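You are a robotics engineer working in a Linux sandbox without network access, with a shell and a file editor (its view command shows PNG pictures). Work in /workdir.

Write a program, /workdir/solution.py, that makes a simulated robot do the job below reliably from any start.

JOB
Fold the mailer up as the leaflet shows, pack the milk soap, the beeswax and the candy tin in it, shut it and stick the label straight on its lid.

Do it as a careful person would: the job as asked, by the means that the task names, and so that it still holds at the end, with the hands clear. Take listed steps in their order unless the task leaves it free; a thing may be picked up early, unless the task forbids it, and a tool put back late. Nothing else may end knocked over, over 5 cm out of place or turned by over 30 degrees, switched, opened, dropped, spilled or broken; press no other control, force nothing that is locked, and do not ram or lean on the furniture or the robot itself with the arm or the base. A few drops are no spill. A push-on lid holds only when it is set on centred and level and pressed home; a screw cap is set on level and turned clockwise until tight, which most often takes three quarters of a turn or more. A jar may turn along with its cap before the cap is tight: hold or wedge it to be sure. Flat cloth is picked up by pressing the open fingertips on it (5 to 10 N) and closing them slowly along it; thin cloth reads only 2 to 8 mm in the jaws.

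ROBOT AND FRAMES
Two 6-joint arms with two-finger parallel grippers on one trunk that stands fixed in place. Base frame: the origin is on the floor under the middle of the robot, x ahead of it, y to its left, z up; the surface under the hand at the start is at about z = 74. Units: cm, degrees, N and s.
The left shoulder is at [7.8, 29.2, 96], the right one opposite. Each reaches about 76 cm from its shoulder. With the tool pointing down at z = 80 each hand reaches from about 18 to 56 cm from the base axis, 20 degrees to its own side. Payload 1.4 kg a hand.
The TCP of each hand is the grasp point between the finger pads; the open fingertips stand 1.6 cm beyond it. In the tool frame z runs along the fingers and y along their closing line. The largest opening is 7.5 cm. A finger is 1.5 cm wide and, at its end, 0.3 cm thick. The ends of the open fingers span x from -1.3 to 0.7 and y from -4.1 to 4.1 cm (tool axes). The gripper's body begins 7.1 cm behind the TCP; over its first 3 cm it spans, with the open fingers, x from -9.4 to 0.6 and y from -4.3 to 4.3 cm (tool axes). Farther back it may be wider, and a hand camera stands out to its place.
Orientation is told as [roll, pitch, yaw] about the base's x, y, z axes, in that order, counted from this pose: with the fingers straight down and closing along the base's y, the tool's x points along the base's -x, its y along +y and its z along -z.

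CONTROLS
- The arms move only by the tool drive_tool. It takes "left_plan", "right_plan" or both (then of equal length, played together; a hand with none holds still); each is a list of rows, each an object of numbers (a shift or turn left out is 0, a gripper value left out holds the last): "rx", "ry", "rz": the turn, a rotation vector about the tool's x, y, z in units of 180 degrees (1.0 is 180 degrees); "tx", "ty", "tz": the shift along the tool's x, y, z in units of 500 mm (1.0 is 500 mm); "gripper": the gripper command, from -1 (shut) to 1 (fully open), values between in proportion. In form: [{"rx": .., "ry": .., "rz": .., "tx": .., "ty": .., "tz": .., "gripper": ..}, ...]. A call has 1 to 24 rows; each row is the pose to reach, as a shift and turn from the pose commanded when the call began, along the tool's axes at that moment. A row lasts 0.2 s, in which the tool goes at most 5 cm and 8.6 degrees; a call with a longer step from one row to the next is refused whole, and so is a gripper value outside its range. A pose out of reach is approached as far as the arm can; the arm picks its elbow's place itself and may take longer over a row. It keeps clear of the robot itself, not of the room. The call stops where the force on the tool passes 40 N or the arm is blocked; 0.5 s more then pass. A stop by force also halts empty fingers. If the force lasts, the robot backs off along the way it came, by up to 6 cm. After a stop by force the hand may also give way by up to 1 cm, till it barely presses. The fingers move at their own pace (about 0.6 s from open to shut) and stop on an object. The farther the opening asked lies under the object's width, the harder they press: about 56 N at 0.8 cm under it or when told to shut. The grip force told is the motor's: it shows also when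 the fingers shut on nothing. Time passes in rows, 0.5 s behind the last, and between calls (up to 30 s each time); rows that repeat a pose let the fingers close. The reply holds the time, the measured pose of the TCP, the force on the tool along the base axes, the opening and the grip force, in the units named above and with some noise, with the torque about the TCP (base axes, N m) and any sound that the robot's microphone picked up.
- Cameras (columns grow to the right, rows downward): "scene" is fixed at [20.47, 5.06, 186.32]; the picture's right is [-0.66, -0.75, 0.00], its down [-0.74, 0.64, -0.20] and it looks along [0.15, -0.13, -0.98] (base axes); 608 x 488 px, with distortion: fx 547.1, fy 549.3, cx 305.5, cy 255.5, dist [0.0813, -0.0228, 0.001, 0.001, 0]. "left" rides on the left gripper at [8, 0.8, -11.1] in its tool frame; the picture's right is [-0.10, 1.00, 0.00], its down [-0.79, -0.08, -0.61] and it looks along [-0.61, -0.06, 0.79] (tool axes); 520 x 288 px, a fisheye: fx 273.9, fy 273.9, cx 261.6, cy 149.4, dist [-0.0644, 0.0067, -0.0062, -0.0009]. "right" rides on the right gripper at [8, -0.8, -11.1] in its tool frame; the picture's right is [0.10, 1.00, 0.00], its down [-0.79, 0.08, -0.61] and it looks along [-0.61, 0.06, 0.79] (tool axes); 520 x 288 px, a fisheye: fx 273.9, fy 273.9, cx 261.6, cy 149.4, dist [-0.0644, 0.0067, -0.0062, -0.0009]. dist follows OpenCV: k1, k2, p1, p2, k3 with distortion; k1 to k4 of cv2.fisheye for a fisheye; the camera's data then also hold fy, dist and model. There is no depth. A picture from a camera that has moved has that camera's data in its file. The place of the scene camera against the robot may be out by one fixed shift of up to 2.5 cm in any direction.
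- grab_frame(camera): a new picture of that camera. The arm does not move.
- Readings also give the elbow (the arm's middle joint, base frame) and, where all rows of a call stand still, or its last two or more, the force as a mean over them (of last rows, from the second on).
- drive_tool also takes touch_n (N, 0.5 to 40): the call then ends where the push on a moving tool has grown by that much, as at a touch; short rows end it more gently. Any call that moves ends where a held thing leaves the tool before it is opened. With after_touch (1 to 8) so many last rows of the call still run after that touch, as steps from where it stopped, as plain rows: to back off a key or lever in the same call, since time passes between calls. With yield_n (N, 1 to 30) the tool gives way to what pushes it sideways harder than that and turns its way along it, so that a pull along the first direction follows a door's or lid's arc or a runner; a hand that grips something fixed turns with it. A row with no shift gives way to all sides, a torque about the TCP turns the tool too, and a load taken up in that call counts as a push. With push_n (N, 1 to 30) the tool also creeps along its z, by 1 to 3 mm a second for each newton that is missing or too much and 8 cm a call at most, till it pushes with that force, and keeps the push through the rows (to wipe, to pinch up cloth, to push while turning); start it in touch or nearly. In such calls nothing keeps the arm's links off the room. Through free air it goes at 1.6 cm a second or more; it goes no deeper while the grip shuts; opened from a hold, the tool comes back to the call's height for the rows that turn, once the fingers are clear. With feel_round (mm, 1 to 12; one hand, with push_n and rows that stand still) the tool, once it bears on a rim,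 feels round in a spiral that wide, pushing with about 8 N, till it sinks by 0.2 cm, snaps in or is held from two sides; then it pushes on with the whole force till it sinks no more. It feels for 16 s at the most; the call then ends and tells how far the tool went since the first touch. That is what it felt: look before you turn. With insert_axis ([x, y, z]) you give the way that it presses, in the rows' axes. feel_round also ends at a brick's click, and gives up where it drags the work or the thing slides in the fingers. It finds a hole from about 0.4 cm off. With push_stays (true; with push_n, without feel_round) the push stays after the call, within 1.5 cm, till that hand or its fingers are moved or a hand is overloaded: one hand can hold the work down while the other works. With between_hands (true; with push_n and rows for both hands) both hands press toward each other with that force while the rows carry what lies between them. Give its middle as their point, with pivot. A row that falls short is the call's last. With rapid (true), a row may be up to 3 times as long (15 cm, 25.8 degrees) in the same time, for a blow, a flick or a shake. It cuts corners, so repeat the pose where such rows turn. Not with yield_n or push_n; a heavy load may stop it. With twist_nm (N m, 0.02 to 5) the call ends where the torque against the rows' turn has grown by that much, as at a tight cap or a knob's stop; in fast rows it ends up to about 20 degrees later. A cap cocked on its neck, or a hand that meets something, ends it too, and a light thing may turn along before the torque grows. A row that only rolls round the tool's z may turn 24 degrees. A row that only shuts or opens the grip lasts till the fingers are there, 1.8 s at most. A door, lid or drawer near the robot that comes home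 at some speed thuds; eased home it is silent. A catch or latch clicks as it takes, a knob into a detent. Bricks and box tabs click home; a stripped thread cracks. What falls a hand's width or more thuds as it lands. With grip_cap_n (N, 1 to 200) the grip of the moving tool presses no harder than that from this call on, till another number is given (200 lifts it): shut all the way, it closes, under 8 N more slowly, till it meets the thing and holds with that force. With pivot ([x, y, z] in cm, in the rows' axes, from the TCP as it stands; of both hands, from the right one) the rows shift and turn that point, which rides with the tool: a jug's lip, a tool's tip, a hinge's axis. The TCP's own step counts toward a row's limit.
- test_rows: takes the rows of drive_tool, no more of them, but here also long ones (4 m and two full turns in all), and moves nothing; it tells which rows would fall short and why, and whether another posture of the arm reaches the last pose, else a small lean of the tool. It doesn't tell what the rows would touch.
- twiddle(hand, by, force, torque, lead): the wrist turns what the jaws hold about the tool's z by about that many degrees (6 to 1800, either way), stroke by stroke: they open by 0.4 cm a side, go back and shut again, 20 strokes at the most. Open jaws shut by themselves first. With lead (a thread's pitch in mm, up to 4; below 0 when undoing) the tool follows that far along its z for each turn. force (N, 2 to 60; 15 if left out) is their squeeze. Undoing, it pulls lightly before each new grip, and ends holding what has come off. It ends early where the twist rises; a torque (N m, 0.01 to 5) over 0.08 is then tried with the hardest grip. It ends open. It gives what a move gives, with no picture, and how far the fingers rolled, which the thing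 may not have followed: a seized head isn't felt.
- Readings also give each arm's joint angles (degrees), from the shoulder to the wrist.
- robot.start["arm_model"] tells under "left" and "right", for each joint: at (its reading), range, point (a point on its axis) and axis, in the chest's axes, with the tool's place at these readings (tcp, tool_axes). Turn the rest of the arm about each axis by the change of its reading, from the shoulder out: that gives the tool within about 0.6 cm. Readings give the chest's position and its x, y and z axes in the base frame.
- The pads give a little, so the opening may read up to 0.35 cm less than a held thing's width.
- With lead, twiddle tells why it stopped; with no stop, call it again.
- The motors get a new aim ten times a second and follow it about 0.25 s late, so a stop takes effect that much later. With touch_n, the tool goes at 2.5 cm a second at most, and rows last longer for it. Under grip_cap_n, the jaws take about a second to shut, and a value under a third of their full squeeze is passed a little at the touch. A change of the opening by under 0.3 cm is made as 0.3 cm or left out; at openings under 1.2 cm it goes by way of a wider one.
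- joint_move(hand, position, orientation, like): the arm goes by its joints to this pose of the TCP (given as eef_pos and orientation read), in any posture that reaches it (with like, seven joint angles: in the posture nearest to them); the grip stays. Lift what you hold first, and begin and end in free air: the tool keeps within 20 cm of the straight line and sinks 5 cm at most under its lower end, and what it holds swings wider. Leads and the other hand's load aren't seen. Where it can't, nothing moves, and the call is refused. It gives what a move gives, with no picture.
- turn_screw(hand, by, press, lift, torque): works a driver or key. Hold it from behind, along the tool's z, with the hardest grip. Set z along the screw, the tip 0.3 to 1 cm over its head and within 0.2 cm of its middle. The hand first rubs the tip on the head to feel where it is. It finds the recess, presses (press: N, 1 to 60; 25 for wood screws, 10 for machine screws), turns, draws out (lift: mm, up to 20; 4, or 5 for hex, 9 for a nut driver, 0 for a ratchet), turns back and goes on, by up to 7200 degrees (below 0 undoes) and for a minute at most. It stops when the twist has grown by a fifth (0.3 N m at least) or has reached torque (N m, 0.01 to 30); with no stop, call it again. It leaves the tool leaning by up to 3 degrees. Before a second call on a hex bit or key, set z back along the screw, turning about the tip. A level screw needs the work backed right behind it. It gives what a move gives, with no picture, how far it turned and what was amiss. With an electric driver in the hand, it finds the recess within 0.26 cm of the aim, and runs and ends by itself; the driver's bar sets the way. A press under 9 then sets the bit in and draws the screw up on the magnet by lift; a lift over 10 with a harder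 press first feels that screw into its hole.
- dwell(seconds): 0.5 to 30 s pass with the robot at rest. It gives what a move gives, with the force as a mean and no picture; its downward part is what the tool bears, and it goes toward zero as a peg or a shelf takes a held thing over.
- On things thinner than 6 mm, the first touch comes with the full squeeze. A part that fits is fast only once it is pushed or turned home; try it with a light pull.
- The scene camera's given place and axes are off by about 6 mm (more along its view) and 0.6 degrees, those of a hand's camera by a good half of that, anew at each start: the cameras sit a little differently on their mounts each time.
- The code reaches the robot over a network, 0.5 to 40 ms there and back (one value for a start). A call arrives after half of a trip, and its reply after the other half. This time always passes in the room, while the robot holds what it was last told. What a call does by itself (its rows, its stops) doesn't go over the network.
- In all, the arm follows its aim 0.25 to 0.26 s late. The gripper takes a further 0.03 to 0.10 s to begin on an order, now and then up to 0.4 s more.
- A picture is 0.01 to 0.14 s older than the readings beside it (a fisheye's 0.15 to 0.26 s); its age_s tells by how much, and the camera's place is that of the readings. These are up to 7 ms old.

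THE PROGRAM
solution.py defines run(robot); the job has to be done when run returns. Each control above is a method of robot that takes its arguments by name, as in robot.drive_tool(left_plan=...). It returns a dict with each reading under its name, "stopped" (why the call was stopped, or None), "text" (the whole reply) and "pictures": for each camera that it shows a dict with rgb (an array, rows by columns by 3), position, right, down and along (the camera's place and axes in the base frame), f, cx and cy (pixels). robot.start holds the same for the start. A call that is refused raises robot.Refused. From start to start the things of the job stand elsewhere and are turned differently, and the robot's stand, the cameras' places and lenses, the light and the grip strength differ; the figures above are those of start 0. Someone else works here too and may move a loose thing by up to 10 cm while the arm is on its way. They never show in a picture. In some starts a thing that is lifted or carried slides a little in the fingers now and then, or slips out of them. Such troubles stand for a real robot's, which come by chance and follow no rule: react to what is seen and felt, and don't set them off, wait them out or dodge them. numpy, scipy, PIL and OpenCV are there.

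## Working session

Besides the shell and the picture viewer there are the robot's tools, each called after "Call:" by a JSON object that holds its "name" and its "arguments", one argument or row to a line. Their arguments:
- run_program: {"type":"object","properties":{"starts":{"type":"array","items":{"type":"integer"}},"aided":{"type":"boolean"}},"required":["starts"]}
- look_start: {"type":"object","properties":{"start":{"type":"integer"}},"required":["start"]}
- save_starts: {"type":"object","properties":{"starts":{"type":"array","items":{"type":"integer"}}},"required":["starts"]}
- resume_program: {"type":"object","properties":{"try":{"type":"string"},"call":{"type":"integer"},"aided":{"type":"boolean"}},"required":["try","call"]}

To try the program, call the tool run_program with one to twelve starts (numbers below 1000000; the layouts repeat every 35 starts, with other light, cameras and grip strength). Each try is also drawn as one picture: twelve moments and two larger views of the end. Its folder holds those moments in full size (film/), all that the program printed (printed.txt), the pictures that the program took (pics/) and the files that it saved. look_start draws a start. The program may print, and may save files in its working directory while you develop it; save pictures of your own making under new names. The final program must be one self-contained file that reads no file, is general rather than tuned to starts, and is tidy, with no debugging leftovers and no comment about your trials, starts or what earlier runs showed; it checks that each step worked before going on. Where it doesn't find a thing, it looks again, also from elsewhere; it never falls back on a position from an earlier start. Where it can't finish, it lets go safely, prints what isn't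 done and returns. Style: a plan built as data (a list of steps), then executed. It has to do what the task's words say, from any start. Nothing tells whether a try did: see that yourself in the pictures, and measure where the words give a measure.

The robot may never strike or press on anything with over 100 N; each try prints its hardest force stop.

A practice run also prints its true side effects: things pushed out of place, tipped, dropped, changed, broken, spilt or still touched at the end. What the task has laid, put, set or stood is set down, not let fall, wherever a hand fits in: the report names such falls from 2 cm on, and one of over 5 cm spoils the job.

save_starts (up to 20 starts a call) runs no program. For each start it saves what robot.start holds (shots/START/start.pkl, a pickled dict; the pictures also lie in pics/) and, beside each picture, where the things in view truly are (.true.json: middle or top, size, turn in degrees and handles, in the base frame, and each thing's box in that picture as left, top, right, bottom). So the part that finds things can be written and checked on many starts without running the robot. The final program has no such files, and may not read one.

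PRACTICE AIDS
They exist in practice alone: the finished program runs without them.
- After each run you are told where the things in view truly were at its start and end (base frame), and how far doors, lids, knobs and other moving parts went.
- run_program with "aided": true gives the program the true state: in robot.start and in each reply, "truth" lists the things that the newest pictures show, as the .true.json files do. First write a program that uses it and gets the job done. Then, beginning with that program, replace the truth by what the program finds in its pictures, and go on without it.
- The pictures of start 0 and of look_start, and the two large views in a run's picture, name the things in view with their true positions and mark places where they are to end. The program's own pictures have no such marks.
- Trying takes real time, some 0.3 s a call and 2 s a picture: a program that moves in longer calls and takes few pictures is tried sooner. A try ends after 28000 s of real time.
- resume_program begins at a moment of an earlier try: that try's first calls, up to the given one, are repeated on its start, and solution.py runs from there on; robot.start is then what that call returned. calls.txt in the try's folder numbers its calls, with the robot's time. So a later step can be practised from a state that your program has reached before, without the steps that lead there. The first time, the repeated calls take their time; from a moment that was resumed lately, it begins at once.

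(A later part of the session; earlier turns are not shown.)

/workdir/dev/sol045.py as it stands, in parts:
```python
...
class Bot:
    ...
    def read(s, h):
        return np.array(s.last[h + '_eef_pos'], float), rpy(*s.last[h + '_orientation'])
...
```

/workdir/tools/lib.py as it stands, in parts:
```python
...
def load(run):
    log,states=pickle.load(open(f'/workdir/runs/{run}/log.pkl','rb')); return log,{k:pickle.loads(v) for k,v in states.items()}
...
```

```bash
cd /workdir; cat src/60_vision.py; cat tools/dbg.py tools/build.py
```

```text
# ---------------------------------------------------------------- seeing

CELL = 0.5
GRID = np.stack(np.meshgrid(np.arange(10, 100, CELL), np.arange(-80, 80, CELL), [TABLE],
                            indexing='ij'), -1)[:, :, 0]
Shape = namedtuple('Shape', 'points tangents normals')
RIMS = [trace_outline(panel.outline, 0.8) for panel in PANELS.values()]
RIM_POINTS, RIM_TANGENTS, RIM_CORNERS = map(np.concatenate, zip(*RIMS))
RIM_PANEL = np.repeat(np.arange(len(RIMS)), [len(rim[0]) for rim in RIMS])
RIM_SPLITS = np.flatnonzero(np.diff(RIM_PANEL)) + 1


def ramp(value, zero, one):
    return np.clip((value - zero) / (one - zero), 0, 1)


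def mailer_shape(site, angles):
    placed, (turn, origin) = fold_panels(angles), frame(site)
    axes, shifts = map(np.array, zip(*[placed[name] for name in PANELS]))
    axes, shifts = (turn @ axes)[RIM_PANEL], (shifts @ turn.T + origin)[RIM_PANEL]
    return Shape(apply(axes, RIM_POINTS) + shifts, apply(axes, RIM_TANGENTS), axes[..., 2])


def camera_pose(data):
    axes = np.stack([data['right'], data['down'], data['along']], -1)
    return np.array(data['position'], float), Rotation.from_matrix(axes).as_matrix()


class Picture:
    """A picture with its camera's pose. Colours are log ratios against the table's green, so
    that the light and the camera's cast drop out: `red` and `blue` to green, and `light`."""

    def __init__(self, data, position, axes):
        self.lens, self.position, self.axes = data, position, axes
        rgb = cv2.GaussianBlur(data['rgb'].astype(np.float32), (0, 0), 0.8) + 4
        red, green, blue = np.moveaxis(np.log(rgb), -1, 0)
        tones = np.stack([red - green, blue - green, green], -1)
        table = self.table_tone(tones)
        self.red, self.blue, self.light = np.moveaxis(tones - table, -1, 0)
        self.warmth = rgb[..., 0] - np.exp(table[0] - table[1] + 0.28) * rgb[..., 2]
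        lit, grey = ramp(self.light, -1.3, -0.9), ramp(self.red + self.blue, 0.12, 0.2)
        brown = self.red - self.blue
        self.green = lit * (1 - grey) * ramp(self.red, 0.16, 0.1) * ramp(self.blue, -0.26, -0.18)
        self.white = grey * ramp(self.light, 0.08, 0.2) * ramp(self.blue, -0.13, -0.07)
        self.card = lit * ramp(brown, 0.28, 0.38) * ramp(self.blue, -0.04, -0.1)
        self.evidence = self.card - self.green - 0.3 * self.white

    def table_tone(self, tones):
        seen = self.sample(tones, GRID[30:130:3, 60:-60:3], np.nan).reshape(-1, 3)
        seen = seen[(seen[:, 0] < 0) & (seen[:, 2] > 3.2)]
        if len(seen) < 20:
            raise Trouble('the table is not in view')
        tone = np.median(seen[seen[:, 0] <= np.percentile(seen[:, 0], 60)], 0)
        for _ in range(4):
            near = norm((seen - tone) / [0.08, 0.08, 0.5])
            tone = np.median(seen[near <= max(1.2, near.min())], 0)
        return tone

    def project(self, points):
        x, y, z = np.moveaxis((points - self.position) @ self.axes, -1, 0)
        lens, k = self.lens, self.lens['dist']
        if lens['model'] == 'fisheye':
            radius = np.hypot(x, y) + 1e-9
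            angle = np.arctan2(radius, z)
            scale = angle / radius * np.polyval([*k[3::-1], 1], np.minimum(angle, 1.25) ** 2)
            u, v = x * scale, y * scale
        else:
            x, y = x / z, y / z
            r2 = np.minimum(x * x + y * y, 1)
            scale = np.polyval([k[4], k[1], k[0], 1], r2) + 2 * (k[2] * y + k[3] * x)
            u, v = x * scale + k[3] * r2, y * scale + k[2] * r2
        return np.stack([lens['f'] * u + lens['cx'], lens['fy'] * v + lens['cy']], -1)

    @staticmethod
    def at_pixels(image, pixels, outside=0.0):
        return cv2.remap(image.astype(np.float32, copy=False), pixels.astype(np.float32), None,
                         cv2.INTER_LINEAR, borderValue=[outside] * 4)

    def sample(self, image, points, outside=0.0):
        return self.at_pixels(image, self.project(points), outside)

    def mask(self, polygons):
        mask = np.zeros(self.red.shape, np.uint8)
        for pixels in polygons:
            cv2.fillPoly(mask, [np.round(pixels * 16).astype(np.int32)], 1, shift=4)
        return mask

    def keep_to_table(self, room):
        """The floor has the colour of card, so what lies beyond the table's rim says nothing."""
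        rim = trace_outline([(room.near + 0.5, room.right), (110, room.right), (110, room.left),
                             (room.near + 0.5, room.left)], 3.0)[0] + TABLE * UP
        self.evidence *= self.mask([self.project(rim)])

    def silhouette(self, shape):
        return self.mask(np.split(self.project(shape.points), RIM_SPLITS))

    def overlap(self, shape):
        return float(np.sum(self.evidence, where=self.silhouette(shape) > 0))

    def edges(self, shape, reach):
        """Pair the shape's outline with the card's edges found within so many pixels of it:
        rim indices, shifts onto the card's face, the edges' pixels and their normals."""
        pixels, mask = self.project(shape.points), self.silhouette(shape)
        normals = unit(self.project(shape.points + 0.1 * shape.tangents) - pixels) @ [[0, 1], [-1, 0]]
        behind, before = self.at_pixels(mask, pixels[:, None] + [[-3], [3]] * normals[:, None]).T
        index = np.flatnonzero((abs(behind - before) > 0.8) & ~RIM_CORNERS)
        if not len(index):
            return index, np.zeros((0, 3)), np.zeros((0, 2)), np.zeros((0, 2))
        normals = normals[index] * np.sign(behind - before)[index, None]
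        lift = shape.normals[index] * CARD / 2
        moved = self.project(shape.points[index] + lift) - pixels[index]
        outward = np.sign(dot(moved, normals))[:, None]
        pixels, offsets = pixels[index] + outward * moved, np.arange(-reach - 3, reach + 3.1, 0.5)
        lines = pixels[:, None] + offsets[:, None] * normals[:, None]
        warmth, evidence = self.at_pixels(self.warmth, lines), self.at_pixels(self.evidence, lines)
        drop = warmth[:, 3:-7] - warmth[:, 7:-3]
        a, b, c, offsets = drop[:, :-2], drop[:, 1:-1], drop[:, 2:], offsets[6:-6]
        peak = (b > 6) & (b > a) & (b >= c) & (evidence[:, :-12] > 0.5) & (evidence[:, 12:] < -0.2)
        best = np.arange(len(b)), np.argmax(b * peak * (1 - 0.3 * abs(offsets) / reach), 1)
        a, b, c, good = a[best], b[best], c[best], peak[best]
        found = offsets[best[1]] + 0.25 * (a - c) / np.minimum(a - 2 * b + c, -1e-6)
        return (index[good], (outward * lift)[good], (pixels + found[:, None] * normals)[good],
                normals[good])


def align(pictures, shape_of, prior, reaches, start=None):
    """Fit the parameters of a shape to the edges in the pictures. Gives them, their information
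    and how many points of the outline lie on an edge."""
    x = np.zeros(len(prior)) if start is None else start
    for reach in reaches:
        pairs = [picture.edges(shape_of(x), reach) for picture in pictures]

        def misses(x):
            points = shape_of(x).points
            return np.concatenate([dot(picture.project(points[index] + lift) - pixels, normals)
                                   for picture, (index, lift, pixels, normals)
                                   in zip(pictures, pairs)])

        x, information = fit(misses, prior, max(0.7, reach / 4), x, 2)
    return x, information, int(np.sum(abs(misses(x)) < 1.2))


def locate_mailer(pictures, site, angles, free=()):
    """The mailer's site, the angles of the `free` creases, and the share of its silhouette that
    the pictures gainsay. The search starts from what is expected."""
    def state(x):
        return site + x[:3], {**angles, **{name: angles.get(name, 0) + change
                                           for name, change in zip(free, x[3:])}}

    def score(x):
        shape = mailer_shape(*state(x))
        return sum(picture.overlap(shape) for picture in pictures) - 0.3 * abs(x[3:]).sum()

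    x = climb(score, np.zeros(3 + len(free)), [2, 2, 4] + len(free) * [0], 3)[0]
    for k, name in 2 * list(enumerate(free, 3)):
        trials = np.tile(x, (10, 1))
        trials[1:, k] = np.arange(0, 121, 15) - angles.get(name, 0)
        x = max(trials, key=score)
    x = climb(score, x, [1, 1, 2] + len(free) * [8], 3)[0]
    settled = x.copy()
    x = settled + align(pictures, lambda change: mailer_shape(*state(settled + change)),
                        [0.5, 0.5, 1.5] + len(free) * [2.0], (4, 3, 2))[0]
    shape = mailer_shape(*state(x))
    inside = np.concatenate([picture.evidence[cv2.erode(picture.silhouette(shape), None) > 0]
                             for picture in pictures])
    return *state(x), (np.sum(inside < -0.5) + 50) / (np.sum(abs(inside) > 0.5) + 50)


def search_mailer(picture, site, angles):
    """The likeliest site of a mailer that has been pushed or turned a good way."""
    changes = product(range(-12, 13, 4), range(-12, 13, 4), range(-40, 41, 20))
    return site + max(changes, key=lambda change: picture.overlap(mailer_shape(site + change, angles)))


def resect(picture, site, prior):
    """The shift and turn, about the site, that take the flat blank to where the picture shows
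    it; their information; and the number of edge points that agree."""
    flat, centre = mailer_shape(site, FLAT), frame(site)[1]

    def shape_of(x):
        turn = rot(x[3:])
        return Shape((flat.points - centre) @ turn.T + centre + x[:3], flat.tangents @ turn.T,
                     flat.normals @ turn.T)

    x = climb(lambda x: picture.overlap(shape_of(x)), np.zeros(6), [2, 2, 1, 0, 0, 4], 3)[0]
    return align([picture], shape_of, prior, (12, 8, 5, 3, 3), x)


def seat_scene_camera(picture, site):
    """The blank's site, and the pose of the fixed camera set right by the blank's known size.
    What this camera then shows is the room's frame; the arms are calibrated to it."""
    x, _, agreeing = resect(picture, site, [5, 5, 2.5, 0.4, 0.4, 10])
    site = site + x[[0, 1, 5]]
    centre, back = frame(site)[1], rot(np.r_[x[3:5], 0]).T
    return site, (back @ (picture.position - centre - x[2] * UP) + centre, back @ picture.axes), agreeing


def best_placement(evidence, outlines, bearings, margin=0.0):
    """The site at which outlines cover the most evidence, given on the grid, and its mean there
    less that in a margin round them."""
    size = int((max(norm(np.array(outline)).max() for outline in outlines) + margin) / CELL) + 2
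    best = -np.inf, None
    for angle in bearings:
        inside = np.zeros((2 * size + 1,) * 2, np.float32)
        for outline in outlines:
            cells = np.array(outline) @ rot(angle * UP)[:2, :2].T / CELL + size
            cv2.fillPoly(inside, [np.round(cells[:, ::-1] * 16).astype(np.int32)], 1, shift=4)
        around = cv2.dilate(inside, None, iterations=int(margin / CELL)) - inside
        stencil = inside / inside.sum() - around / max(around.sum(), 1)
        scores = cv2.filter2D(evidence, -1, stencil, borderType=cv2.BORDER_CONSTANT)
        cell = np.unravel_index(scores.argmax(), scores.shape)
        best = max(best, (scores[cell], (*GRID[cell][:2], angle)), key=lambda pair: pair[0])
    return np.array(best[1]), best[0]


def find_blank(picture):
    outlines = [panel.outline for panel in PANELS.values()]
    return best_placement(picture.sample(picture.evidence, GRID), outlines, range(-180, 180, 5))


def find_table(picture, room):
    green = ndimage.binary_opening(picture.sample(picture.green, GRID) > 0.5, np.ones((3, 3)))
    rows, columns = (np.flatnonzero(green.sum(axis) * CELL > 8) for axis in (1, 0))
    if not (len(rows) and len(columns)):
        raise Trouble('the table is not in view')
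    room.near, (room.right, room.left) = GRID[rows[0], 0, 0], GRID[0, columns[[0, -1]], 1]


def find_leaflet(picture, room, blank):
    """The leaflet is the largest pale patch at the back of the table; fit a line to its foot."""
    covered = cv2.dilate(picture.silhouette(mailer_shape(blank, FLAT)), None, iterations=4)
    pale = picture.sample((1 - picture.green) * (picture.light > 0) * (1 - covered), GRID) > 0.5
    pale &= (abs(GRID[..., 0] - room.near - 49) < 11) & (abs(GRID[..., 1]) < 45)
    patches, count = ndimage.label(ndimage.binary_opening(pale, np.ones((2, 5))))
    if count:
        patch = patches == 1 + np.bincount(patches.ravel())[1:].argmax()
        x, y = np.where(patch, GRID[..., 0], np.inf).min(0), GRID[0, :, 1]
        x, y = x[x < x.min() + 8] - CELL / 2, y[x < x.min() + 8]
        line = fit(lambda k: np.median(x) + k[0] + k[1] * (y - y.mean()) - x, [5, 1], 0.4)[0]
        room.leaflet = np.array([np.median(x) + line[0], y.mean(), line[1]])


def footprint(length, width):
    """The outline of a thing that is round where length and width are the same."""
    if length == width:
        return heading(np.arange(0, 360, 20.0))[:, :2] * length / 2
    return np.array([(1, 1), (1, -1), (-1, -1), (-1, 1)]) * [length / 2, width / 2]


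def fit_face(evidences, outline, heights, site):
    """Refine the site of a thing by its outline at these heights in (picture, evidence) pairs."""
    rim = trace_outline(outline, 1.5)[0]
    points = np.concatenate([rim + height * UP for height in heights])

    def score(site):
        total = 0.0
        for picture, evidence in evidences:
            hull = cv2.convexHull(picture.project(at_site(site, points)).astype(np.float32))
            total += np.sum(evidence, where=picture.mask([hull[:, 0]]) > 0)
        return total

    return climb(score, site, [0.8, 0.8, 8], 5)[0]


def item_colour(picture, name, table_light):
    red, blue = picture.red, picture.blue
    if name == 'candy tin':
        return ramp(red + blue, 0.42, 0.52) * ramp(red, 0.28, 0.38) * ramp(picture.light, -1.8, -1.4)
    if name == 'beeswax':
        return ramp(blue, -0.36, -0.46) * ramp(red + blue, 0, -0.1)
    return picture.green * ramp(picture.light - table_light, 0.12, 0.25)


def find_item(picture, name, where):
    """The site of an item within the cells `where` of the grid, or None."""
    item = ITEMS[name]
    top, outline = GRID + item.height * UP, footprint(item.length, item.width)
    light = picture.sample(picture.light * picture.green, top)
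    background = cv2.medianBlur(np.uint8(np.clip(128 + 100 * light, 0, 255)), 35) / 100 - 1.28
    colour = picture.sample(item_colour(picture, name, -np.inf), top) * where
    if name == 'milk soap':
        colour *= ramp(light - background, 0.12, 0.25)
    else:
        colour = cv2.morphologyEx(colour, cv2.MORPH_CLOSE, np.ones((9, 9), np.uint8))
    bearings = [0] if item.length == item.width else range(-90, 90, 10)
    site, score = best_placement(colour, [outline], bearings, 1.0)
    if score < 0.35:
        return None
    cell = np.unravel_index(norm(GRID[..., :2] - site[:2]).argmin(), where.shape)
    own = item_colour(picture, name, background[cell])
    evidence = 2 * own - np.maximum(own, picture.green + picture.card)
    heights = [item.height] if name == 'milk soap' else [0.3, item.height]
    return fit_face([(picture, evidence)], outline, heights, site)


def shows_in_box(picture, name, site):
    floor = at_site(site, np.array(list(product(np.arange(-5, 5.1, CELL), np.arange(-8, 8.1, CELL), [1.8]))))
    return picture.sample(item_colour(picture, name, -np.inf), floor[None]).sum() * CELL ** 2 > 4


def find_label(picture, where):
    """The site of the label on its dark feeder, its x pointing from the free end to the feeder."""
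    top, outline = GRID + FEEDER_SIZE[2] * UP, footprint(*LABEL_SIZE)
    white = cv2.morphologyEx(picture.sample(picture.white, top), cv2.MORPH_CLOSE, np.ones((4, 4)))
    dark = picture.sample(ramp(picture.light, -0.3, -0.6), top)
    beside_dark = cv2.blur(dark, (25, 25)) > 0.12
    site, score = best_placement(white * (where & beside_dark), [outline], range(-90, 90, 10), 1.5)
    if score < 0.45:
        return None
    evidence = 2 * ramp(picture.light, -0.1, 0.3) * (1 - picture.green) - 1
    site = fit_face([(picture, evidence)], outline, [FEEDER_SIZE[2]], site)
    ends = at_site(site, np.array([[(k * 7, y, FEEDER_SIZE[2]) for y in range(-4, 5)]
                                   for k in (1, -1)]))
    ahead, behind = picture.sample(picture.light, ends).mean(1)
    return site if ahead < behind else site + [0, 0, 180]


# A hand camera's sight of the flat blank: the joint readings, the blank's place and turn in the
# camera's axes, its middle in the room, and the weights of a miss.
Sight = namedtuple('Sight', 'q place turn centre weights')
ERROR_SPREAD = [1.5, 2, 2, 4, 2, 4, 1.5, 1.5, 1, 1, 1] + 3 * [0.5] + 3 * [0.4]


def sight_of_blank(data, pose, q, room):
    picture = Picture(data, *pose)
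    picture.keep_to_table(room)
    x, information, agreeing = resect(picture, room.site, 3 * [3] + 3 * [6])
    if agreeing < 50:
        return None
    centre = frame(room.site)[1]
    spread = np.linalg.inv(information) + np.diag(3 * [0.1 ** 2] + 3 * [0.2 ** 2])
    return Sight(q, (centre + x[:3] - picture.position) @ picture.axes, picture.axes.T @ rot(x[3:]),
                 centre, np.linalg.inv(np.linalg.cholesky(spread)))


def calibrate(arm, sights):
    """Set the arm's error from its sights; gives how many of them bear it out."""
    q, place, turn, centre, weights = map(np.array, zip(*sights))

    def misses(error):
        position, axes = arm.camera(q, error)
        return apply(weights, np.c_[position + apply(axes, place) - centre,
                                    turn_between(np.eye(3), axes @ turn)])

    for scale in (np.inf, 6, 2.5):
        arm.error = fit(lambda error: misses(error).ravel(), ERROR_SPREAD, scale, arm.error, 3)[0]
    return int(np.sum(norm(misses(arm.error)) < 5))
import pickle, time, sys, traceback
np.set_printoptions(precision=1, suppress=True, linewidth=200)
_G = globals(); STOP = _G.get('STOP', 99); TRIES = _G.get('TR', TRIES); FROM = _G.get('FROM')
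TN = {'front wall': 'front', 'back wall': 'back', 'lid': 'lid', 'tuck flap': 'tuck'}
for _s in HANDS:
    for _a, _b in (('front ear', 'front ear'), ('back ear', 'back ear'), ('outer wall', 'outer'), ('wall top', 'top'), ('inner wall', 'inner'), ('lid wing', 'wing')): TN[_s + ' ' + _a] = _s + ' ' + _b
short = lambda k: k[0].upper() + ''.join(w[0] for w in k.split()[1:]) if ' ' in k else k
class D: things = {}; ang = {}; calls = 0; log = []; trace = []; job = None; pic = None; states = {}
def tr(*a): D.trace.append('%4.0f #%d ' % (D.job.rig.reply['time'], D.calls) + ' '.join(map(str, a)))
def pr(*a): tr(*a); print(D.trace[-1])
def tsite(n, d=90):
    t = D.things.get(n); return np.array([*t['centre'][:2], wrap(t['yaw'] + d)]) if t else np.zeros(3)
def angs(a): return ' '.join('%s %.0f' % (short(k), v) for k, v in sorted(a.items()) if abs(v) > 2.5)
def state(): return 'M%s t%s %s' % (tsite('mailer'), D.things.get('mailer', {}).get('tilt'), angs(D.ang)) if D.things else ''
def thing(n):
    t = D.things.get(n)
    if not t: return ''
    m = tsite('mailer'); return '%s inM %s yaw %.0f tilt %s' % (n, (np.array(t['centre']) - frame(m)[1]) @ frame(m)[0], wrap(t['yaw'] + 90 * (n == 'label') - m[2], 180), t['tilt'])
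class Spy:
    def __init__(s, r): s.r = r; s.start = r.start; s.Refused = r.Refused
    def __getattr__(s, n):
        def f(**a):
            rep = getattr(s.r, n)(**a); D.calls += 1
            for t in rep.get('truth', []):
                D.things[t['name']] = t
                if 'now' in t and t['name'][7:] in TN: D.ang[TN[t['name'][7:]]] = t['now']
            if rep.get('heard'): tr('HEARD', rep['heard'])
            if n == 'grab_frame': D.pic = (D.calls, a['camera'], {k: v for k, v in rep['pictures'][a['camera']].items() if k != 'rgb'})
            return rep
        return f
def snapshot(j):
    r, g = j.room, j.rig; plain = lambda x: tuple(x)
    return dict(room={k: getattr(r, k) for k in ('near', 'right', 'left', 'leaflet', 'label', 'items', 'site', 'angles')}, arms={h: (a.error, a.seat, a.seat_axes) for h, a in r.arms.items()},
                rig=dict(scene_pose=g.scene_pose, sent=g.sent, lag=g.lag, heard=g.heard), aimed={h: tuple(x) for h, x in g.aimed.items()},
                job={k: v for k, v in vars(j).items() if k not in ('room', 'rig', 'holder', 'sights')}, sights={h: [tuple(x) for x in v] for h, v in j.sights.items()},
                holder=j.holder and ('base' if j.holder is BASE_HOLD else j.holder.hand), calls=D.calls)
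def note(kind, **k):
    D.log.append(pickle.loads(pickle.dumps(dict(kind=kind, pic=D.pic, things=D.things, ang=D.ang, state={a: b for a, b in snapshot(D.job).items() if a != 'sights'}, **k))))
def save():
    open('trace.txt', 'w').write('\n'.join(D.trace) + '\n'); pickle.dump((D.log, D.states), open('log.pkl', 'wb'))
_move = Rig.move
def _m(s, entry, site=None):
    try: _move(s, entry, site)
    finally:
        Q = frame(D.job.room.site)[0]; o = []
        for h in entry.goals: o.append('%s %s err%s F%s w%s' % (h[0], (s.aimed[h].point - frame(D.job.room.site)[1]) @ Q, (s.contact(h) - s.aimed[h].point) @ Q, (np.array(s.reply[h + '_contact_force']) @ Q).round().astype(int), s.opening(h)))
        tr('  ', *o, '|', state(), thing(D.job.carried))
Rig.move = _m
_Job = Job
class Job(_Job):
    def __init__(s, robot):
        if FROM: robot.start = {**robot.start, 'pictures': {c: dict(position=[0, 0, 0], right=X, down=Y, along=UP) for c in ('scene', *HANDS)}}
        super().__init__(robot); D.job = s
        if FROM:
            S = FROM[1]; vars(s.room).update(S['room']); s.room.place_mailer(s.room.site, s.room.angles); vars(s.rig).update(S['rig']); vars(s).update(S['job']); D.calls = S['calls']
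            for h, a in s.room.arms.items(): a.error, a.seat, a.seat_axes = S['arms'][h]; s.rig.aimed[h] = Goal(*S['aimed'][h]); s.sights[h] = [Sight(*x) for x in S['sights'][h]]
            s.holder = {None: None, 'base': BASE_HOLD, **WALL_HOLD}[S['holder']]
    def travel(s, hand, goal):
        n = D.calls; super().travel(hand, goal)
        if D.calls > n: tr('   travel', hand[0], goal.point, '|', state())
    def look(s, *a, **k):
        before = s.room.site, s.room.angles
        try: super().look(*a, **k)
        finally: note('look', before=before); tr(' LOOK', s.room.site, angs({k: s.room.angles.get(k, 0) for k in s.loose}), '| d', np.r_[s.room.site[:2] - tsite('mailer')[:2], wrap(s.room.site[2] - tsite('mailer')[2])], state())
    def glance(s):
        try: super().glance()
        finally: note('glance')
    def sighted(s, picture, name):
        r = super().sighted(picture, name); note('sighted', name=name, found=r, pose=(picture.position, picture.axes))
        t = tsite(name, 90 * (name == 'label')); tr(' SEEN', name, D.pic[1], r, '' if r is None else 'd %s' % np.r_[r[:2] - t[:2], wrap(r[2] - t[2], 180)]); return r
    def back_off(s):
        pr('TROUBLE', sys.exc_info()[1], '|', state()); s.rig.robot.grab_frame(camera='scene'); super().back_off()
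_cal = calibrate
def calibrate(arm, sights):
    n = _cal(arm, sights); tr(' CAL', n, len(sights), arm.error); return n
_cs = choose_site
def choose_site(*a):
    r = _cs(*a); tr(' SITE', r[0], round(r[1], 2)); return r
def _wrap(i, st):
    def act(job, *a):
        D.states[i, D.calls] = pickle.dumps(snapshot(job)); tr('STEP', i, st.name); save(); st.action(job, *a)
    return st._replace(action=act)
PLAN = [_wrap(i, p) for i, p in enumerate(PLAN)][FROM[0] if FROM else 0:STOP]
_run = run
def run(robot):
    try: _run(Spy(robot))
    except Exception: print(traceback.format_exc()[-900:]); tr(traceback.format_exc())
    finally: pr('END', state(), *[thing(n) for n in (*ITEMS, 'label') if STOP > 24]); save()
import glob,sys
s=''.join(open(f).read() for f in sorted(glob.glob('/workdir/src/[0-9]*.py'))).rstrip()+'\n'
if len(sys.argv)>1: s+='\n\n'+'\n'.join(sys.argv[1:])+'\n'+open('/workdir/tools/dbg.py').read()
open('/workdir/solution.py','w').write(s); compile(s,'s','exec'); print(len(s.splitlines()),'lines')
```

```bash
cd /workdir; ls; ls tries 2>/dev/null | tail -20; cat tools/lib.py tools/tv.py tools/drag.py
```

```text
dev
pics
runs
shots
solution.py
src
start0
tools
import pickle,glob,json,sys,time,os
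for _f in sorted(glob.glob('/workdir/src/[0-9]*.py')): exec(compile(open(_f).read(),_f,'exec'))
np.set_printoptions(precision=2,suppress=True,linewidth=200)
EDGE=dict(enumerate([20.5,15,26.5,30,18,15.5,20.5,19.5,25.5,15.5,17.5,20.5,29,21,19,15.5,34.5,16,19.5,30.5,25,30,25.5,20.5,28.5,14.5,35.5,19.5,18.5,31,30,29.5,29.5,14,25]))
RIGHT=dict(enumerate([-70,-70,-57,-66,-65,-60,-62,-66,-61,-72,-60,-66,-54,-56,-65,-63,-55,-62,-57,-61,-57,-71,-62,-60,-75,-72,-65,-60,-63,-76,-76,-75,-58,-55,-60]))
def truth(s):
    T={}
    for c in ['scene','left','right']:
        for t in json.load(open(f'/workdir/shots/{s}/pics/000_{c}.true.json'))['things']: T[t['name']]=t
    return T
def start(s): return pickle.load(open(f'/workdir/shots/{s}/start.pkl','rb'))
def tsite(t,d=90): return np.array([*t['centre'][:2],wrap(t['yaw']+d)])
def troom(s):
    r=Room(); d=start(s)['pictures']['scene']; P=Picture(d,*camera_pose(d)); find_table(P,r); find_leaflet(P,r,tsite(truth(s)['mailer'])); r.label=tsite(truth(s)['label']); return r
def reading(L,h):
    axes=Rotation.from_euler('xyz',L[h+'_orientation'],degrees=True).as_matrix()@LEVEL; return np.array(L[h+'_eef_pos'])+1.6*axes[:,2],axes
def seat(arm,h,s):
    S=start(s); tip,axes=reading(S,h); p,R=camera_pose(S['pictures'][h]); arm.seat,arm.seat_axes=(p-tip)@axes,axes.T@R
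ERR=np.array([1,1.3,1.3,2.8,1,2.8,.8,.4,.4,.3,.6,.4,.2,.4,.3,.2,.1])
def randerr(r,seed):
    g=np.random.default_rng(seed)
    for h in HANDS: r.arms[h].error=g.normal(size=17)*ERR*(1 if h=='right' else .6); r.arms[h].error[10]-=.5
    return r
def scene(s):
    d=start(s)['pictures']['scene']; P=Picture(d,*camera_pose(d)); r=Room(); find_table(P,r); P.keep_to_table(r)
    site,pose,n=seat_scene_camera(P,find_blank(P)[0]); P=Picture(d,*pose); find_table(P,r); find_leaflet(P,r,site); P.keep_to_table(r); T=tsite(truth(s)['mailer'])
    def tog(t):
        p=(np.r_[t[:2],74]-frame(T)[1])@frame(T)[0]; return np.r_[at_site(site,p[None])[0,:2],t[2]+wrap(site[2]-T[2])]
    return P,r,site,tog
def load(run):
    log,states=pickle.load(open(f'/workdir/runs/{run}/log.pkl','rb')); return log,{k:pickle.loads(v) for k,v in states.items()}
def room_of(S):
    r=Room(); vars(r).update(S['room'])
    if r.site is not None: r.place_mailer(r.site,r.angles)
    for h,a in r.arms.items(): a.error,a.seat,a.seat_axes=S['arms'][h]
    return r
def picture_of(run,e,pose=None):
    from PIL import Image
    n,cam,d=e['pic']; d=dict(d,rgb=np.array(Image.open(f'/workdir/runs/{run}/pics/{n:03d}_{cam}.png').convert('RGB')))
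    return Picture(d,*(pose or e.get('pose') or e['state']['rig']['scene_pose']))
def ghull(r,h,g): a=r.arms[h]; return a.hull(a.posture(a.joints(g)[0]),g.width)
def pic_path(run,call):
    calls=[int(l.split()[0]) for l in open(f'/workdir/runs/{run}/calls.txt') if 'grab_frame' in l]
    files=sorted((f for f in glob.glob(f'/workdir/runs/{run}/pics/*.png') if '/000_' not in f),key=lambda f:int(os.path.basename(f).split('_')[0]))
    return files[calls.index(call)-len(calls)]
def picture_of(run,e,pose=None):
    from PIL import Image
    n,cam,d=e['pic']; d=dict(d,rgb=np.array(Image.open(pic_path(run,n)).convert('RGB')))
    return Picture(d,*(pose or e.get('pose') or e['state']['rig']['scene_pose']))
# compact trace viewer: tv.py RUNDIR from_regex nlines [occurrence]
import sys,re
L=open('/workdir/runs/%s/trace.txt'%sys.argv[1]).read().splitlines()
occ=int(sys.argv[4]) if len(sys.argv)>4 else 0
i=[k for k,l in enumerate(L) if re.search(sys.argv[2],l)][occ]
last={}; lastM=''
for l in L[i:i+int(sys.argv[3])]:
    m=re.search(r'M\[([^\]]*)\] t(\S+)(.*)$',l)
    if m:
        rest=m.group(3); extra=''
        k=re.search(r'(milk soap|beeswax|candy tin|label) inM.*',rest)
        if k: extra=k.group(0); rest=rest[:k.start()]
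        a=dict(re.findall(r'(\w+) (-?\d+)',rest)); ch=['%s %s'%(k,a.get(k,'0')) for k in sorted({*a,*last}) if abs(int(a.get(k,0))-int(last.get(k,0)))>=1]
        M=' '.join(m.group(1).split())+' t'+m.group(2); last=a
        l=l[:m.start()]+(M if M!=lastM else '')+' '+' '.join(ch)+' '+extra; lastM=M
    l=re.sub(r'\[ +','[',l); l=re.sub(r' +\]',']',l); l=re.sub(r'\.(?=[ \]])','',l); l=re.sub(r' +',' ',l).replace('-0 ','0 ').replace('0.','.') if False else re.sub(r' +',' ',l)
    if 'travel' in l and l.rstrip().endswith('|'): continue
    print(l.strip())
exec(open('/workdir/tools/lib.py').read())
def jac(arm,q,off):
    P=arm.posture(q); p=P.tip+P.axes@off; return p,np.cross(P.spindles,p-P.pivots).T*np.pi/180   # cm per degree
KD=JOINT_STIFFNESS*100*(np.pi/180)**2
def simulate(arm,goals,mu=.63,dz=0.):
    G=stack(goals); q0=arm.joints(G)[0]; sent=q0+arm.preload(q0,G._replace(force=G.force*[1,1,1]))
    F=np.array([0,0,3.]); q=q0[0]; at=G.point[0].copy(); out=[]
    for k,s in enumerate(sent):
        for it in range(25):
            p,J=jac(arm,q,G.offset[k]); C=J/KD@J.T; free=p+J@(s-q)
            F=np.linalg.solve(C,np.r_[at[:2],TABLE+dz]-free)
            if F[2]<0 or norm(F[:2])>mu*F[2]:
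                best=None
                for a in np.arange(0,360,2.):
                    d=np.r_[-mu*heading(a)[:2],1]; N=(TABLE+dz-free[2])/(C@d)[2]
                    if N<0: continue
                    m=(free+C@d*N-at)[:2]; c=unit(m)@heading(a)[:2]
                    if best is None or c>best[0]: best=c,d*N
                if free[2]>TABLE+dz and (best is None or best[0]<.98): F=np.zeros(3)
                elif best and best[0]>.98: F=best[1]
            q=q+.5*(s+J.T@F/KD-q)
        at=jac(arm,q,G.offset[k])[0]; out.append((F[2],norm((at-G.point[k])[:2]),at[2]-TABLE-dz))
    return np.array(out)
if __name__=='__main__':
    for run,a,b in (('046_start8',(43,5.4,-11),(40,6,90)),('046_start2',(38.2,9.4,0),(44,8,90)),('046_start7',(32.6,-16.4,16),(38,2,90))):
        log,S=load(run); r=room_of([v for k,v in S.items() if k[0]==2][-1])
        for h in HANDS:
            gs=[in_notches(r.arms,NOTCHES[0],s,0,0,0,3)[h] for s in np.linspace(a,b,24)]
            gs=[g._replace(offset=np.array([.7,0,0])) if 0 else g for g in gs]
            o=simulate(r.arms[h],gs,dz=.3); print(run,h,'N',o[::3,0].round(),'lag',o[::3,1].round(1))
```

```bash
cd /workdir; cat > tools/build.py <<'E'
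# build.py            -> final;  build.py "STOP=3; TR=2" [from RUN STEP [occ]] -> debug
import glob,sys,pickle,base64,zlib
s=''.join(open(f).read() for f in sorted(glob.glob('/workdir/src/[0-9]*.py'))).rstrip()+'\n'
a=sys.argv[1:]
if a:
    s+='\n\n'+a[0]+'\n'
    if 'from' in a:
        r=a[a.index('from')+1:]; states=pickle.load(open(f'/workdir/runs/{r[0]}/log.pkl','rb'))[1]
        key=sorted(k for k in states if k[0]==int(r[1]))[int(r[2]) if len(r)>2 else 0]
        s+='import pickle,base64,zlib\nFROM=(%d,pickle.loads(zlib.decompress(base64.b64decode(%r))))\n'%(key[0],base64.b64encode(zlib.compress(states[key])).decode())
        print('resume',r[0],'call',key[1])
    s+=open('/workdir/tools/dbg.py').read()
open('/workdir/solution.py','w').write(s); compile(s,'s','exec'); print(len(s.splitlines()),'lines')
E
python3 tools/tv.py 046_start11 "STEP 12" 26; echo; python3 tools/tv.py 046_start8 "STEP 12" 60 | cut -c1-170
```

```text
486 #229 STEP 12 roll the right wall over the ears
489 #230 travel r [43.8 -10.9 81] | 39.3 13.1 12 t0 Lbe -13 Lfe -8 Rbe 85 Rfe 95 Ro 44 back 84 front 90
490 #231 r [-1 -21.3 5] err[0 0.1 0.1] F[0 -1 2] w3.0 |
495 #232 r [-1 -9.8 10.6] err[-0.3 0.2 0.2] F[-1 -1 0] w3.0 | Rbe 89 Ro 88 Rt 3 back 83
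496 #233 r [-1 -7.3 10.8] err[-0.2 0.3 0.2] F[0 -1 3] w7.44 | Rbe 91 Ri 13 Ro 90 Rt 19
498 #234 r [-1 -5.9 9.9] err[-0.3 0.3 0.1] F[-1 -3 3] w7.44 | Ri 14 Rt 38
499 #235 r [-1 -4.8 8.2] err[-0.2 0.2 -0.1] F[1 0 1] w7.44 | Rbe 90 Ri 13 Rt 66
500 #236 r [-1 -4.4 6.6] err[-0.2 -0.1 -0.4] F[0 0 2] w7.44 | Ri 14 Rt 87 back 84
502 #237 r [-1 -4.8 4.7] err[-0.2 -0.5 -0.5] F[-2 -1 2] w6.25 | Ri 39 Rt 90
503 #238 r [-1 -5.6 3.3] err[-0 -0.3 -0.1] F[-1 0 3] w4.81 | Ri 51 Rt 92
505 #239 r [-1 -6.9 2.4] err[0.1 0.3 0.4] F[-2 0 1] w3.22 | Rbe 89 Rfe 93 Ri 59 Rt 93
506 #240 r [-1 -9 2] err[0 0.1 0.7] F[-4 -3 4] w0.85 | 39.4 13 12 t0 Rbe 90 Rfe 90 Ri 111 Rt 69
508 #241 r [-1 -9 2] err[0.1 0.4 0.4] F[-1 -1 2] w2.96 | Rbe 89 Rfe 89 Ri 90 Ro 89 Rt 74
509 #242 r [-4 -9 10] err[-0 -0 -0.3] F[2 1 0] w2.96 | Rbe 85 Ri 57 Ro 51 Rt 52
513 #244 LOOK [39.7 13.1 12.1] back 85 front 89 Ro 53 Rt 21 | d [0.3 0.1 0.1]
513 #244 TROUBLE the right outer stands at only 53 degrees |
516 #246 l [-5.6 4 3.8] err[-0.2 0 -0.2] F[-1 0 0] w1.41 | front 85
517 #247 l [-5.6 6.8 10.1] err[0.1 0.1 -0.2] F[0 -1 -1] w1.41 | 39.4 13.1 12 t0
525 #252 LOOK [39.8 13.1 12.1] back 85 front 89 Ro 53 Rt 19 | d [0.4 -0 0.1]
525 #252 SEEN milk soap scene [51.1 43.5 14] d [0.3 0 -1]
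525 #252 SEEN beeswax scene [40.6 47.4 26] d [0.4 -0.1 -1]
525 #252 SEEN candy tin scene [59.6 47.7 10.5] d [0.6 0.2 49.5]
525 #252 STEP 10 stand the back wall upright

673 #333 STEP 12 roll the right wall over the ears
676 #334 travel r [44.4 -13.7 81] | 41.7 10.6 8 t0 Lbe -11 Lfe -9 Rbe 89 Rfe 97 Ro 44 back 85 front 91
677 #335 r [-1 -21.3 5] err[-0.1 0.3 0] F[0 -1 1] w2.99 |
682 #336 r [-1 -9.8 10.6] err[-0.2 0.3 0.3] F[-2 -1 0] w2.99 | Rbe 90 Ro 90 Rt 3
683 #337 r [-1 -7.3 10.8] err[-0.2 0.3 0.5] F[0 -2 4] w7.36 | Rbe 92 Ri 14 Rt 19 back 84
684 #338 r [-1 -5.9 9.9] err[-0.2 0.4 0.2] F[-1 -2 1] w7.36 | Rt 40
686 #339 r [-1 -4.8 8.2] err[-0.1 0.2 -0] F[-1 0 1] w7.36 | Ri 13 Rt 66
687 #340 r [-1 -4.4 6.6] err[-0.2 -0.4 -0.5] F[-1 -1 1] w7.36 | Rbe 89 Ri 12 Ro 87 Rt 93
688 #341 r [-1 -4.8 4.7] err[-0.2 -0.7 -0.4] F[-2 0 4] w6.21 | Rbe 91 Ri 34 Ro 89 Rt 94 back 85
690 #342 r [-1 -5.6 3.3] err[-0 -0.5 -0] F[-1 -1 3] w4.81 | Rbe 90 Rfe 91 Ri 46 Rt 96 back 86
691 #343 r [-1 -6.9 2.4] err[0.1 0.2 0.4] F[-2 -1 2] w3.22 | Rfe 90 Ri 54 Rt 97
692 #344 r [-1 -9 2] err[-0 0.5 0.6] F[-3 -6 4] w2.12 | Rbe 89 Ri 70 Rt 93
694 #345 r [-1 -8.9 2.7] err[0 0 0] F[1 0 0] w1.45 | Rbe 90 Ri 110 Ro 90 Rt 69 back 85
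694 #345 TROUBLE right hand out of reach, approached as far as the arm can: row 1 (row 1: the arm can't take that pose from this posture; short by 0.0 cm and 5.0 degrees)
696 #347 l [-5.8 4.3 3.3] err[-2.9 2.3 -2.9] F[1 -1 2] w1.43 | 39.9 10.4 13 t0 front 89
697 #348 l [-5.6 7 9.7] err[-3.3 2 -2.9] F[-1 0 -1] w1.43 | 39.3 10.3 14 t0 Ri 109 back 83
704 #351 r [-1 -8.9 2.7] err[-0 0.1 -0] F[-1 -1 0] w2.67 |
706 #352 r [-3.5 -9.2 9.1] err[-0.2 -0.1 -1.2] F[4 2 -1] w2.67 |
712 #356 LOOK [39.6 10.1 14.9] back 83 front 85 Ro 92 Rt 4 | d [0.3 -0.2 0.9]
712 #356 SEEN milk soap scene [57 59.4 33] d [-0.5 -0.5 4]
712 #356 SEEN beeswax scene [45.5 59.2 32.5] d [0 -0.5 -4.5]
712 #356 SEEN candy tin scene [33.1 57.3 -4] d [0.1 -0.2 -83]
712 #356 STEP 10 stand the back wall upright
712 #356 STEP 11 lift the right wall
712 #356 STEP 12 roll the right wall over the ears
721 #361 l [-5.6 4 3.8] err[-0.1 -0.2 -0] F[0 0 2] w4.03 |
723 #362 l [-5.6 4 3.8] err[-0.1 -0.2 -0] F[1 1 3] w0.23 |
725 #363 l [-5.6 4 3.8] err[-0.2 0.2 -0.3] F[-2 1 19] w0.23 | front 90
728 #364 travel r [44.9 -13.7 81] | 39.4 10.3 14 t0
729 #365 r [-1 -21.3 5] err[0.1 0.2 0.3] F[-1 -1 1] w2.97 |
733 #366 r [-1 -9.8 10.6] err[-0.5 0.5 0.1] F[0 0 -1] w2.97 | Rt 70
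735 #367 r [-1 -7.3 10.8] err[-0.9 0.7 -0.4] F[0 0 1] w7.36 |
736 #368 r [-1 -5.9 9.9] err[-0.9 0.4 -1] F[-1 -1 1] w7.36 |
738 #369 r [-1 -4.8 8.2] err[-1 -0.2 -1.6] F[0 0 -1] w7.36 |
739 #370 r [-1 -4.4 6.6] err[-1.1 -0.7 -1.8] F[-1 0 -1] w7.36 |
740 #371 r [-1 -4.8 4.7] err[-1.1 -1.3 -1.6] F[-2 -1 2] w6.21 |
742 #372 r [-1 -5.6 3.3] err[-0.9 -1.5 -1.3] F[-2 0 1] w4.76 | Ri 108
743 #373 r [-1 -6.9 2.4] err[-0.4 -0.9 -0.6] F[-3 -2 1] w3.24 |
744 #374 r [-1 -9 2] err[-0.5 -0 -0.2] F[-2 -1 0] w0.85 | 39.4 10.2 14 t0 Ri 107 Rt 74
746 #375 r [-1 -9 2] err[-0.4 -0.1 -0.2] F[-1 -1 0] w2.94 | Ri 105
747 #376 r [-4 -9 10] err[-0.1 -0.2 -0.2] F[-1 -2 -2] w2.94 |
751 #377 travel r [21.6 -45.6 99] | Rt 75
751 #378 LOOK [39.6 10.1 14.7] back 83 front 85 Ro 90 Rt 90 | d [0.2 -0.1 0.7]
751 #378 STEP 13 click the right wall home
752 #379 l [-5.7 4 3.8] err[0 -0.2 -0.1] F[-1 2 0] w0.23 | Ri 104
754 #380 l [-5.7 4 3.8] err[0 -0.2 -0.1] F[-1 0 1] w3.04 |
755 #381 l [-5.7 4 10] err[-0.3 0.1 0.2] F[0 -1 -1] w3.04 |
760 #383 LOOK [39.6 10 14.5] back 83 front 85 Ro 90 Rt 90 | d [0.2 -0.2 0.5]
768 #387 r [-0.5 -9 7.9] err[-0 -0.1 0.1] F[1 1 1] w0.0 |
768 #388 HEARD click, click
770 #388 r [-0.5 -9 6.9] err[-0.2 0.1 -0.2] F[-3 -1 14] w0.0 | Ri 99 Rt 80
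772 #389 r [-0.5 -9 6.9] err[-0.4 0.1 -0.6] F[0 -2 23] w0.0 | Ri 91 Rt 90 back 88
```

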